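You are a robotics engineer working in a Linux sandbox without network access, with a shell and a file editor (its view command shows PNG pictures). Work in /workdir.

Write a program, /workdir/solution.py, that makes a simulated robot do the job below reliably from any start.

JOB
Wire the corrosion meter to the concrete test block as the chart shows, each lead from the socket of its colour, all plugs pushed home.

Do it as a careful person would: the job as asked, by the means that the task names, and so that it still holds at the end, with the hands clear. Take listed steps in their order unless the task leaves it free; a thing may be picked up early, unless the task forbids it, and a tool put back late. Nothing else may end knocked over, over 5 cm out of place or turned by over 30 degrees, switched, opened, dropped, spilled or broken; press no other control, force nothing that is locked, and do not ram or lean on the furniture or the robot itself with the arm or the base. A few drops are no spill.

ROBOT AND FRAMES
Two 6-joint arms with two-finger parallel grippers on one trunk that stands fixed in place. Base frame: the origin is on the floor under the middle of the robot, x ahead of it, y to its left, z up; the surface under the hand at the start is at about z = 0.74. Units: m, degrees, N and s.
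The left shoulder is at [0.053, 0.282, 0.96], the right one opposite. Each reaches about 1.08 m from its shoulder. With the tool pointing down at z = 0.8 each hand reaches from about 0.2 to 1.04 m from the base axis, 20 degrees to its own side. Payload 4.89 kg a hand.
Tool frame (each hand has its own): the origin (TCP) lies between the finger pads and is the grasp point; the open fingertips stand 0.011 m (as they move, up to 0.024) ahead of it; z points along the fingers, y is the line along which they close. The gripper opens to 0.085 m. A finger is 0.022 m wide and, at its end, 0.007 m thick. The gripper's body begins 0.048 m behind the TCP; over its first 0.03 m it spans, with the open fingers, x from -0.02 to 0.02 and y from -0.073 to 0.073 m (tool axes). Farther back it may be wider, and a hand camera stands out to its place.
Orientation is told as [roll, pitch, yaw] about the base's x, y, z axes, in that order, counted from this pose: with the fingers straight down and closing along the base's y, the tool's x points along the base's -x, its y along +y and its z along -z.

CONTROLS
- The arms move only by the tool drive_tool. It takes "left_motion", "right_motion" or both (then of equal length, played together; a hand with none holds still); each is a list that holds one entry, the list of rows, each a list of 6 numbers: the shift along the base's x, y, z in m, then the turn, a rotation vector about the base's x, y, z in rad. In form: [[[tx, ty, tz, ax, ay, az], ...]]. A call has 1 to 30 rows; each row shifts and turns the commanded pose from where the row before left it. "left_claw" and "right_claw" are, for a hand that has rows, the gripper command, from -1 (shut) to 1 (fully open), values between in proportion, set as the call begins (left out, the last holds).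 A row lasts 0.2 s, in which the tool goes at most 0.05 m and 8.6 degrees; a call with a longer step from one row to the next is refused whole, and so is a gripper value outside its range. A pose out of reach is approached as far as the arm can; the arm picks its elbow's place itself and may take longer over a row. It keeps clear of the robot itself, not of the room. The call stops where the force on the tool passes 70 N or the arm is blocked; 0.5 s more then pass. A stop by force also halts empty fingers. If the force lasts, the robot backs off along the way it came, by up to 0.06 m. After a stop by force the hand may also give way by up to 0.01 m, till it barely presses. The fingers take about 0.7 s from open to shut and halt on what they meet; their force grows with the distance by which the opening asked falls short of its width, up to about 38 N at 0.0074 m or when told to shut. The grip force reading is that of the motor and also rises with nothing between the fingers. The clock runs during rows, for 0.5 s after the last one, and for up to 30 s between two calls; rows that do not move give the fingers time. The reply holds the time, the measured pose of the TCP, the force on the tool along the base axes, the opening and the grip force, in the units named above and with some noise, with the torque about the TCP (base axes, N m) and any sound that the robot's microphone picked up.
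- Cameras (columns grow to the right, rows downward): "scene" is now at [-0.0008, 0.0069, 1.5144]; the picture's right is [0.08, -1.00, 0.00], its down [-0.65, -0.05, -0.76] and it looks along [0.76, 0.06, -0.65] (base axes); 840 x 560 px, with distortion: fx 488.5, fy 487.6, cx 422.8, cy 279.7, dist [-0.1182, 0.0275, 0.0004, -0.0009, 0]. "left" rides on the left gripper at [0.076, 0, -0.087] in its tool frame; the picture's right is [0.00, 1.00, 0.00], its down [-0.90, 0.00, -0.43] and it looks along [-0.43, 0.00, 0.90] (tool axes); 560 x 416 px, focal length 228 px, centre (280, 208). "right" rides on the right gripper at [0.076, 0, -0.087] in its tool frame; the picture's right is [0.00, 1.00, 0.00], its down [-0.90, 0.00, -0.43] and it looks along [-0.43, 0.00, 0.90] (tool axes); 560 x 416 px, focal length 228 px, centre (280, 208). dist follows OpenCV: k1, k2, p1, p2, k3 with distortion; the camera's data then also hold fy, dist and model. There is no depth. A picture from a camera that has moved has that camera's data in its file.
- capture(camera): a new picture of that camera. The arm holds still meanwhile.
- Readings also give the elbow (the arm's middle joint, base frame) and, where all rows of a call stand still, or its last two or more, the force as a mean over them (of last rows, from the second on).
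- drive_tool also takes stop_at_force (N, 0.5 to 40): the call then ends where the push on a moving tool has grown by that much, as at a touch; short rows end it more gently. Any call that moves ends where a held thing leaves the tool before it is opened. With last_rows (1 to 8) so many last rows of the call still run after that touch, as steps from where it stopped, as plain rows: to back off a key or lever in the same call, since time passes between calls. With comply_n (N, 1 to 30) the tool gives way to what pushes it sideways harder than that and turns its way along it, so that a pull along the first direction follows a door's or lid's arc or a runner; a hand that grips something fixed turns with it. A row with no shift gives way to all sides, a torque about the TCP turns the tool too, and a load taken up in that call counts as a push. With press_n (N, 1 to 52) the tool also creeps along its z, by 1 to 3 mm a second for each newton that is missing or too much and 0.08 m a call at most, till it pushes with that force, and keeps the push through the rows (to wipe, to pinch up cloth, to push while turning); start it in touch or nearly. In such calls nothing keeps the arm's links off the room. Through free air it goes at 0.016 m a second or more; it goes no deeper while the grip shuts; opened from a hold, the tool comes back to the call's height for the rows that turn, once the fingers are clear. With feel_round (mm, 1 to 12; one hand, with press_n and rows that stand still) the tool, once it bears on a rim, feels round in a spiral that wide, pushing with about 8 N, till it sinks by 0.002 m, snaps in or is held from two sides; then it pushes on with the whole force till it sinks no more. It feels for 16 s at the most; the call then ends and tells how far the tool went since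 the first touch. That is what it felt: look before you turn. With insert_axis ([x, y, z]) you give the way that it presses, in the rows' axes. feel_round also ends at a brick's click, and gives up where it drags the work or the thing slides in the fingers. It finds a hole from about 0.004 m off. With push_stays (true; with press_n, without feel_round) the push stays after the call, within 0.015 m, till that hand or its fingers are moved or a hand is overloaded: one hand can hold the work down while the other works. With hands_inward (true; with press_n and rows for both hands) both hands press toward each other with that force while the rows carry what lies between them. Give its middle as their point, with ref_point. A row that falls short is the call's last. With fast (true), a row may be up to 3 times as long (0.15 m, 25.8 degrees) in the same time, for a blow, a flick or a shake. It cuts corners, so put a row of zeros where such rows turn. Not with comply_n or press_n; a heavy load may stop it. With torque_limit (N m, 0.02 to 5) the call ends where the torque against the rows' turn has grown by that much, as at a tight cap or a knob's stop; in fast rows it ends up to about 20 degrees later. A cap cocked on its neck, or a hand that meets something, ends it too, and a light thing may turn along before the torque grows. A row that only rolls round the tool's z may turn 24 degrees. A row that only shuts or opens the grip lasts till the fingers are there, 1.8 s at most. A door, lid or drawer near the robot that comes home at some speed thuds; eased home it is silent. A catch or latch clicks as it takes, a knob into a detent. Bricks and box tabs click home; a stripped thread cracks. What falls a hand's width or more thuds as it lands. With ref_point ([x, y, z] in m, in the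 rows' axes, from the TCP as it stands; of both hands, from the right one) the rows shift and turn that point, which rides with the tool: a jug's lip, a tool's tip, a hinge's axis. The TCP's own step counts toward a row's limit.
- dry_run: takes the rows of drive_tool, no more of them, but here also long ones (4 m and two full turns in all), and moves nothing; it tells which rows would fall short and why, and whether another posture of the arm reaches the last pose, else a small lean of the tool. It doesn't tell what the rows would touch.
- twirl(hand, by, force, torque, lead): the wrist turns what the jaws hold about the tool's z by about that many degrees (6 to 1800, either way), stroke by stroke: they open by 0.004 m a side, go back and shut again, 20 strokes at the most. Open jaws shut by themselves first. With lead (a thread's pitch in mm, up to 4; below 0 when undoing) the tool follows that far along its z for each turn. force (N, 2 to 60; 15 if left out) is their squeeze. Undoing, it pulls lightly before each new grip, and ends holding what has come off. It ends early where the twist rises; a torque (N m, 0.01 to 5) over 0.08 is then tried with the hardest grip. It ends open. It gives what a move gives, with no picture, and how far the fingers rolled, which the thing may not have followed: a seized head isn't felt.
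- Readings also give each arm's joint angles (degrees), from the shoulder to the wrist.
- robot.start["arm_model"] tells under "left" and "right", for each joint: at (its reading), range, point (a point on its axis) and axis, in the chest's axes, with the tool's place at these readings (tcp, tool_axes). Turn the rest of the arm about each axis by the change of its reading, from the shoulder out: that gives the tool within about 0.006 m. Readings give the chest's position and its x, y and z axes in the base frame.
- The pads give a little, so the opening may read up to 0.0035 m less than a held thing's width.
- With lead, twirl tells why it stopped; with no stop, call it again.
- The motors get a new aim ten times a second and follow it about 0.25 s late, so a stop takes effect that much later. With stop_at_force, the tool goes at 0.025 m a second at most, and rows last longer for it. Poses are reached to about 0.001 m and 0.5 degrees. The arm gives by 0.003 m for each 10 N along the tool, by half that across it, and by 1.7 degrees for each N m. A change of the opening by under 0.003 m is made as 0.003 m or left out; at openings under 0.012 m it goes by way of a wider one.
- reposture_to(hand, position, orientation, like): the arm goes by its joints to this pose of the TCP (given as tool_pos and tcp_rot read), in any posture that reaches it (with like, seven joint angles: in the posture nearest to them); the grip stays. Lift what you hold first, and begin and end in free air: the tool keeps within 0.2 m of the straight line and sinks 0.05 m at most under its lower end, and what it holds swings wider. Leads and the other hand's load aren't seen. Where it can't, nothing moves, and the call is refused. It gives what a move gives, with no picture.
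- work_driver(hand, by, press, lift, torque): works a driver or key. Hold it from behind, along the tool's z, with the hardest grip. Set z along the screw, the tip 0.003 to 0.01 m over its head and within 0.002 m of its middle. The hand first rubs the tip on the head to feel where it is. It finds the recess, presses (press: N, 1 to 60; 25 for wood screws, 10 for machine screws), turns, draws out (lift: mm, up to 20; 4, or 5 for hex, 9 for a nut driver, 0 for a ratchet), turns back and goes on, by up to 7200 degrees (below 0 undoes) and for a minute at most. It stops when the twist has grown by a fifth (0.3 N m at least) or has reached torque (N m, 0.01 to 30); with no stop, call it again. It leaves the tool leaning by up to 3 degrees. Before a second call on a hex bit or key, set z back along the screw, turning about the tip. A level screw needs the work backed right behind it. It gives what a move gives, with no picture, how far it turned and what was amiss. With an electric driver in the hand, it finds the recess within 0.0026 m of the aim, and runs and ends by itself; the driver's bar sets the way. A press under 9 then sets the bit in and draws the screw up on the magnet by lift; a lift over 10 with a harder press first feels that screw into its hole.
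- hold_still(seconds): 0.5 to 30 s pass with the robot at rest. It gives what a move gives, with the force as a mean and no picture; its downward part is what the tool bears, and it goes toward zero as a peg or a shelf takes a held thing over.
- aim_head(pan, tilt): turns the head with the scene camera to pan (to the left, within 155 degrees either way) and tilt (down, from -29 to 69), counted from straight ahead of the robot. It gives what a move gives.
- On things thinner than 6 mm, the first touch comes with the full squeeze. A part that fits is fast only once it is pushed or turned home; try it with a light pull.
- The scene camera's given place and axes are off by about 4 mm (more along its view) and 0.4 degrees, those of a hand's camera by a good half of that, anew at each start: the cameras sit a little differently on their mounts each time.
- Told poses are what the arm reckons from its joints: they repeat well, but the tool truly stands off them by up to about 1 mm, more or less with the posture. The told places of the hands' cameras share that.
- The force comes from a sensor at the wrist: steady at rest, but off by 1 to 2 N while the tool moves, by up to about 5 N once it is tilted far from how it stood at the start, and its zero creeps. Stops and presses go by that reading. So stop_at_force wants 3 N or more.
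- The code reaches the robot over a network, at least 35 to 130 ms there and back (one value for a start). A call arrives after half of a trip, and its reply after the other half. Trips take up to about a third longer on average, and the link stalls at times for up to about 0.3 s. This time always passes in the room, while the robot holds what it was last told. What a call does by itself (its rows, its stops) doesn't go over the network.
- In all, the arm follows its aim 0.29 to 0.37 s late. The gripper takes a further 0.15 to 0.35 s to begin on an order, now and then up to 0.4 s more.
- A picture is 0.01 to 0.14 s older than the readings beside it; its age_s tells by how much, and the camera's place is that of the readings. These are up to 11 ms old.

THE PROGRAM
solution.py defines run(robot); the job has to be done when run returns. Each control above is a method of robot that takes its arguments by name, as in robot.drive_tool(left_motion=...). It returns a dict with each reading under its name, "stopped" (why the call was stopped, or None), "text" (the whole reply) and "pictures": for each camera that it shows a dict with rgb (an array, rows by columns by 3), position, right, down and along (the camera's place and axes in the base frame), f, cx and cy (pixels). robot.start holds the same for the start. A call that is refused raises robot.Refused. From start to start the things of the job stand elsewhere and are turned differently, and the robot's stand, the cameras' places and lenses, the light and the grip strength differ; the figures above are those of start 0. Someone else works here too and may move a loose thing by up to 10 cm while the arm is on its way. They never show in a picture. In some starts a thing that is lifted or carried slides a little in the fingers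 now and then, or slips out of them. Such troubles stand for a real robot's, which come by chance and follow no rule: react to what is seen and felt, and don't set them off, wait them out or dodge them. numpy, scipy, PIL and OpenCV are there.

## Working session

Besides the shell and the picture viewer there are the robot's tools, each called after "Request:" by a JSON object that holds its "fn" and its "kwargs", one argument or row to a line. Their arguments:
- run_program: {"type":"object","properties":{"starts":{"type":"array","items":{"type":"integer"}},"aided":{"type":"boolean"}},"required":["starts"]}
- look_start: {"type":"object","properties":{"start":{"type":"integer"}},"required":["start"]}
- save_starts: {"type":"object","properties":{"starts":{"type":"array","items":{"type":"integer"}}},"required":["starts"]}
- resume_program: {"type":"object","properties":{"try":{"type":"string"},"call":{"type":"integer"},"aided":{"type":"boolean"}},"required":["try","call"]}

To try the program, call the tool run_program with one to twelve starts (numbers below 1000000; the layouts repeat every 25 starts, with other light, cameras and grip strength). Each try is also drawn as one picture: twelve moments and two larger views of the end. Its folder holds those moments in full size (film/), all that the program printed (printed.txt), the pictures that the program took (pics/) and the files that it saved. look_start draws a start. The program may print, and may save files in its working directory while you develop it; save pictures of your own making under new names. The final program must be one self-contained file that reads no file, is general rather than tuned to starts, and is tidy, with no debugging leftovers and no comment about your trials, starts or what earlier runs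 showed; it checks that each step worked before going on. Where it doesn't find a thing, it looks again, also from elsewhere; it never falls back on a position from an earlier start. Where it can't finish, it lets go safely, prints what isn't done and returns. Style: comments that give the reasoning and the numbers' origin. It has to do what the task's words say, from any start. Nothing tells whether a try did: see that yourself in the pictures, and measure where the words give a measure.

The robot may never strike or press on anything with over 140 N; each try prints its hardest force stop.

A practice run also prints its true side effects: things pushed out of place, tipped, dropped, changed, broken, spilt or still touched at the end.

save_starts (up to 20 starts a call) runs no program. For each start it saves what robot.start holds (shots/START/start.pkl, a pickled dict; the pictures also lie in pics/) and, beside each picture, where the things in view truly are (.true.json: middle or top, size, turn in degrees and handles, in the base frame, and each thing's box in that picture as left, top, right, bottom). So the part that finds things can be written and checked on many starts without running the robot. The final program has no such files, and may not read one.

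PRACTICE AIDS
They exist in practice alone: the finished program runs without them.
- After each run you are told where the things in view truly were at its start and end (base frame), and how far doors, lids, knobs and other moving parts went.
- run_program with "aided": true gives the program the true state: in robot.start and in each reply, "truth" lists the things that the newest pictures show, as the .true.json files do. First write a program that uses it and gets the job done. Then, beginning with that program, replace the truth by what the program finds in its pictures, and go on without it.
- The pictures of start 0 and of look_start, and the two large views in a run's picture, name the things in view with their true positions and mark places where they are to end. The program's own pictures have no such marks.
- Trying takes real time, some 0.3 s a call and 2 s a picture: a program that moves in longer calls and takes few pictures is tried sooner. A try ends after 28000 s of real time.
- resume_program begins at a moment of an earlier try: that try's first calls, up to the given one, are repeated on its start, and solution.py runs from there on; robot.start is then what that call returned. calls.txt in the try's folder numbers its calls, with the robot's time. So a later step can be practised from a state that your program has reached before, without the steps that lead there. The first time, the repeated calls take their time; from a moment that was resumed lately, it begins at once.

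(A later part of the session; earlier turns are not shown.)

```bash
cd /workdir && head -c 1500 runs/023_start637222/calls.txt; echo; echo ----; for d in runs/022_* runs/023_*; do echo "$d: $(wc -l < $d/calls.txt) calls; printed: $(tr '\n' '|' < $d/printed.txt | cut -c1-200); md5 $(md5sum < $d/solution.py | cut -c1-8)"; done; echo ----; cat runs/022_*/calls.txt runs/023_*/calls.txt | grep -i -E "thud|slip|left the|leaves|blocked|refus|drop|fell" | head -30
```

```text
1 2.2 s drive_tool
2 2.3 s capture
3 4.8 s drive_tool
4 4.9 s capture
5 6.9 s drive_tool
6 7.0 s capture
7 9.0 s drive_tool
8 9.1 s capture
9 11.3 s drive_tool
10 11.4 s capture
11 13.0 s drive_tool
12 13.1 s capture
13 14.7 s drive_tool
14 18.3 s drive_tool
15 20.4 s drive_tool
16 20.6 s capture
17 23.0 s drive_tool
18 23.2 s capture
19 25.2 s drive_tool
20 25.3 s capture
21 27.3 s drive_tool
22 27.4 s capture
23 29.5 s drive_tool
24 29.6 s capture
25 31.2 s drive_tool
26 31.4 s capture
27 33.0 s drive_tool
28 40.1 s drive_tool
29 42.3 s drive_tool
30 43.8 s drive_tool
31 44.0 s capture
32 54.2 s drive_tool
33 54.3 s capture
34 57.0 s capture
35 62.5 s drive_tool
36 64.1 s drive_tool
37 64.2 s capture
38 66.4 s drive_tool
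39 68.2 s drive_tool
40 69.6 s drive_tool
41 71.4 s drive_tool
42 76.7 s drive_tool
43 78.4 s drive_tool
44 80.0 s drive_tool
45 86.6 s drive_tool
46 93.3 s drive_tool
47 93.4 s capture
48 95.7 s capture
49 99.9 s drive_tool
50 101.7 s drive_tool
51 101.7 s capture
52 104.3 s drive_tool
53 106.1 s drive_tool
54 107.6 s drive_tool
55 109.4 s drive_tool
56 118.8 s drive_tool
57 120.6 s drive_tool
58 122.2 s drive_tool
59 128.8 s drive_tool
60 135.5 s drive_tool
61 135.6 s capture
62 139.1 s drive_tool
63 139.2 s capture
64 144.9 s drive_tool
65 146.5 s drive_tool
66 146.6 s capture
67 148.4 s drive_tool
68 150.2 s drive_tool
69 151.6 s drive_tool
70 153.4 s drive_tool
71 155.7 s drive_tool
72 157.5 s drive_tool
73 158.9 s drive_tool
74 165.5 s drive_tool
75 1
----
runs/022_start193808: 296 calls; printed: All eight plugs are home.|; md5 55ef8831
runs/022_start204909: 267 calls; printed: All eight plugs are home.|; md5 55ef8831
runs/022_start215000: 292 calls; printed: All eight plugs are home.|; md5 55ef8831
runs/022_start315010: 307 calls; printed: All eight plugs are home.|; md5 55ef8831
runs/022_start326101: 297 calls; printed: All eight plugs are home.|; md5 55ef8831
runs/022_start426111: 306 calls; printed: All eight plugs are home.|; md5 55ef8831
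runs/022_start437202: 306 calls; printed: All eight plugs are home.|; md5 55ef8831
runs/022_start548303: 306 calls; printed: All eight plugs are home.|; md5 55ef8831
runs/022_start659404: 307 calls; printed: All eight plugs are home.|; md5 55ef8831
runs/022_start760505: 289 calls; printed: All eight plugs are home.|; md5 55ef8831
runs/022_start871606: 297 calls; printed: All eight plugs are home.|; md5 55ef8831
runs/022_start982707: 317 calls; printed: All eight plugs are home.|; md5 55ef8831
runs/023_start182717: 280 calls; printed: All eight plugs are home.|; md5 55ef8831
runs/023_start293818: 309 calls; printed: All eight plugs are home.|; md5 55ef8831
runs/023_start304919: 283 calls; printed: All eight plugs are home.|; md5 55ef8831
runs/023_start415020: 286 calls; printed: All eight plugs are home.|; md5 55ef8831
runs/023_start526121: 297 calls; printed: All eight plugs are home.|; md5 55ef8831
runs/023_start537212: 295 calls; printed: All eight plugs are home.|; md5 55ef8831
runs/023_start637222: 346 calls; printed: All eight plugs are home.|; md5 55ef8831
runs/023_start648313: 264 calls; printed: All eight plugs are home.|; md5 55ef8831
runs/023_start748323: 304 calls; printed: All eight plugs are home.|; md5 55ef8831
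runs/023_start759414: 291 calls; printed: All eight plugs are home.|; md5 55ef8831
runs/023_start860515: 269 calls; printed: All eight plugs are home.|; md5 55ef8831
runs/023_start971616: 283 calls; printed: All eight plugs are home.|; md5 55ef8831
----
```

View /workdir/runs/023_start637222/film.png

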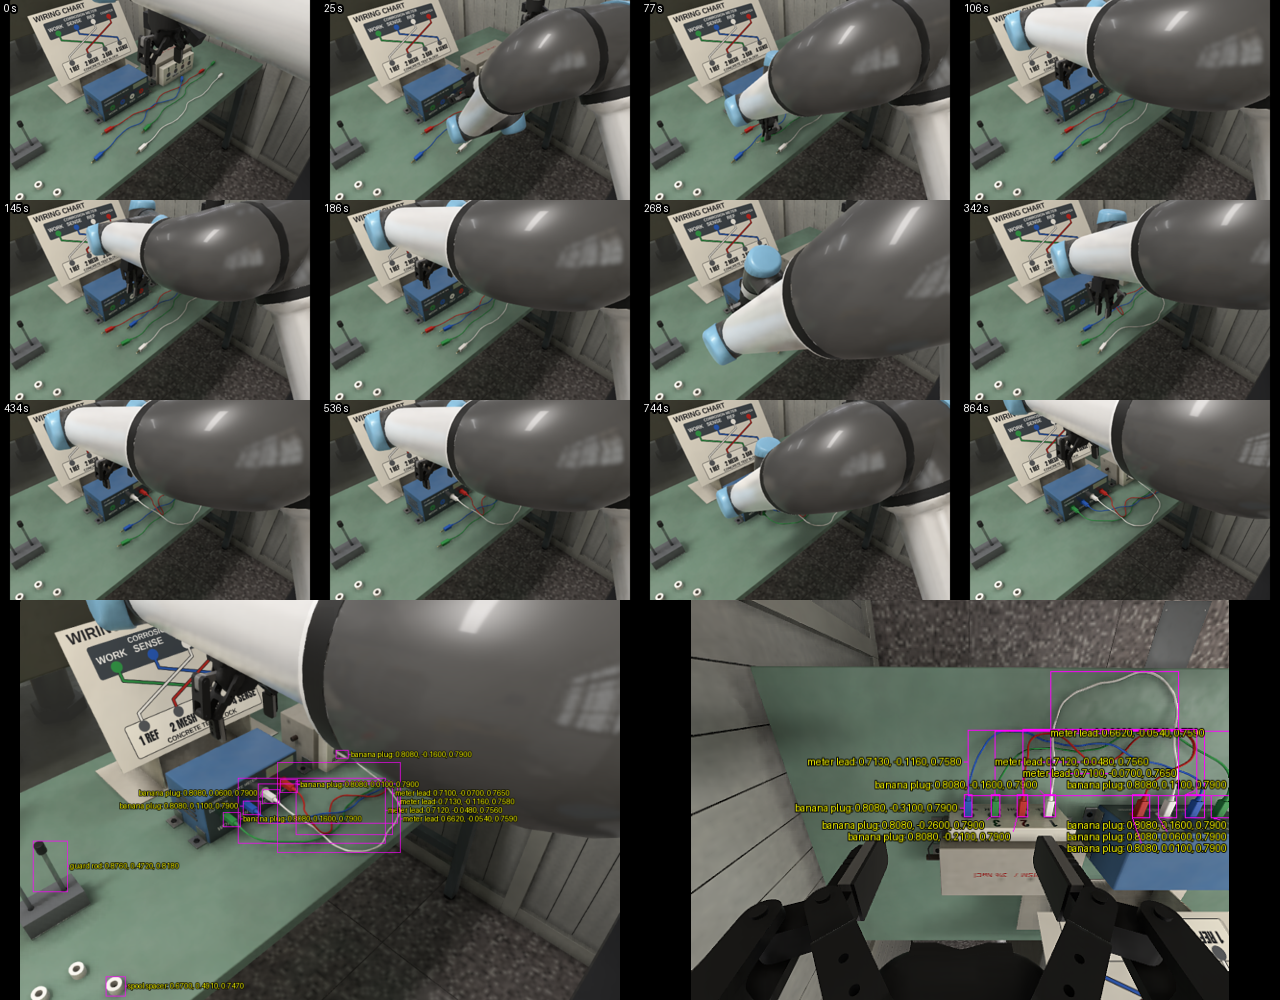

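Request:
{"fn": "run_program", "kwargs": {
  "starts": [859424],
  "aided": false
}}

```text
start 859424: the program ran to its end; ended at 672 s after 283 calls; force stops 0; side effects: none; picture: runs/024_start859424/film.png
truly, at the start (base frame, m): meter lead middle [0.675, -0.125, 0.742]; banana plug middle [0.68, 0.168, 0.746], turned 82.0 degrees; banana plug middle [0.67, -0.418, 0.746], turned 69.0 degrees; meter lead middle [0.726, 0.015, 0.742]; banana plug middle [0.768, 0.303, 0.746], turned -11.0 degrees; banana plug middle [0.689, -0.274, 0.746], turned -34.0 degrees; meter lead middle [0.61, -0.031, 0.742]; banana plug middle [0.612, 0.262, 0.746], turned 66.0 degrees; banana plug middle [0.607, -0.324, 0.746], turned 93.0 degrees; meter lead middle [0.763, -0.149, 0.742]; banana plug middle [0.721, 0.134, 0.747], turned -72.0 degrees; banana plug middle [0.772, -0.435, 0.746], turned -146.0 degrees
truly, at the end (base frame, m): meter lead middle [0.7, -0.054, 0.759]; banana plug middle [0.808, 0.16, 0.79], turned -7.0 degrees; banana plug middle [0.808, -0.26, 0.79], turned 146.0 degrees; meter lead middle [0.704, -0.095, 0.757]; banana plug middle [0.808, 0.11, 0.79], turned 54.0 degrees; banana plug middle [0.808, -0.31, 0.79], turned -172.0 degrees; meter lead middle [0.661, -0.051, 0.76]; banana plug middle [0.808, 0.06, 0.79], turned 31.0 degrees; banana plug middle [0.808, -0.16, 0.79], turned -164.0 degrees; meter lead middle [0.667, -0.122, 0.759]; banana plug middle [0.808, 0.01, 0.79], turned -57.0 degrees; banana plug middle [0.808, -0.21, 0.79], turned 178.0 degrees; guard rod middle [0.876, 0.471, 0.818], turned 90.0 degrees
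All eight plugs are home.
```

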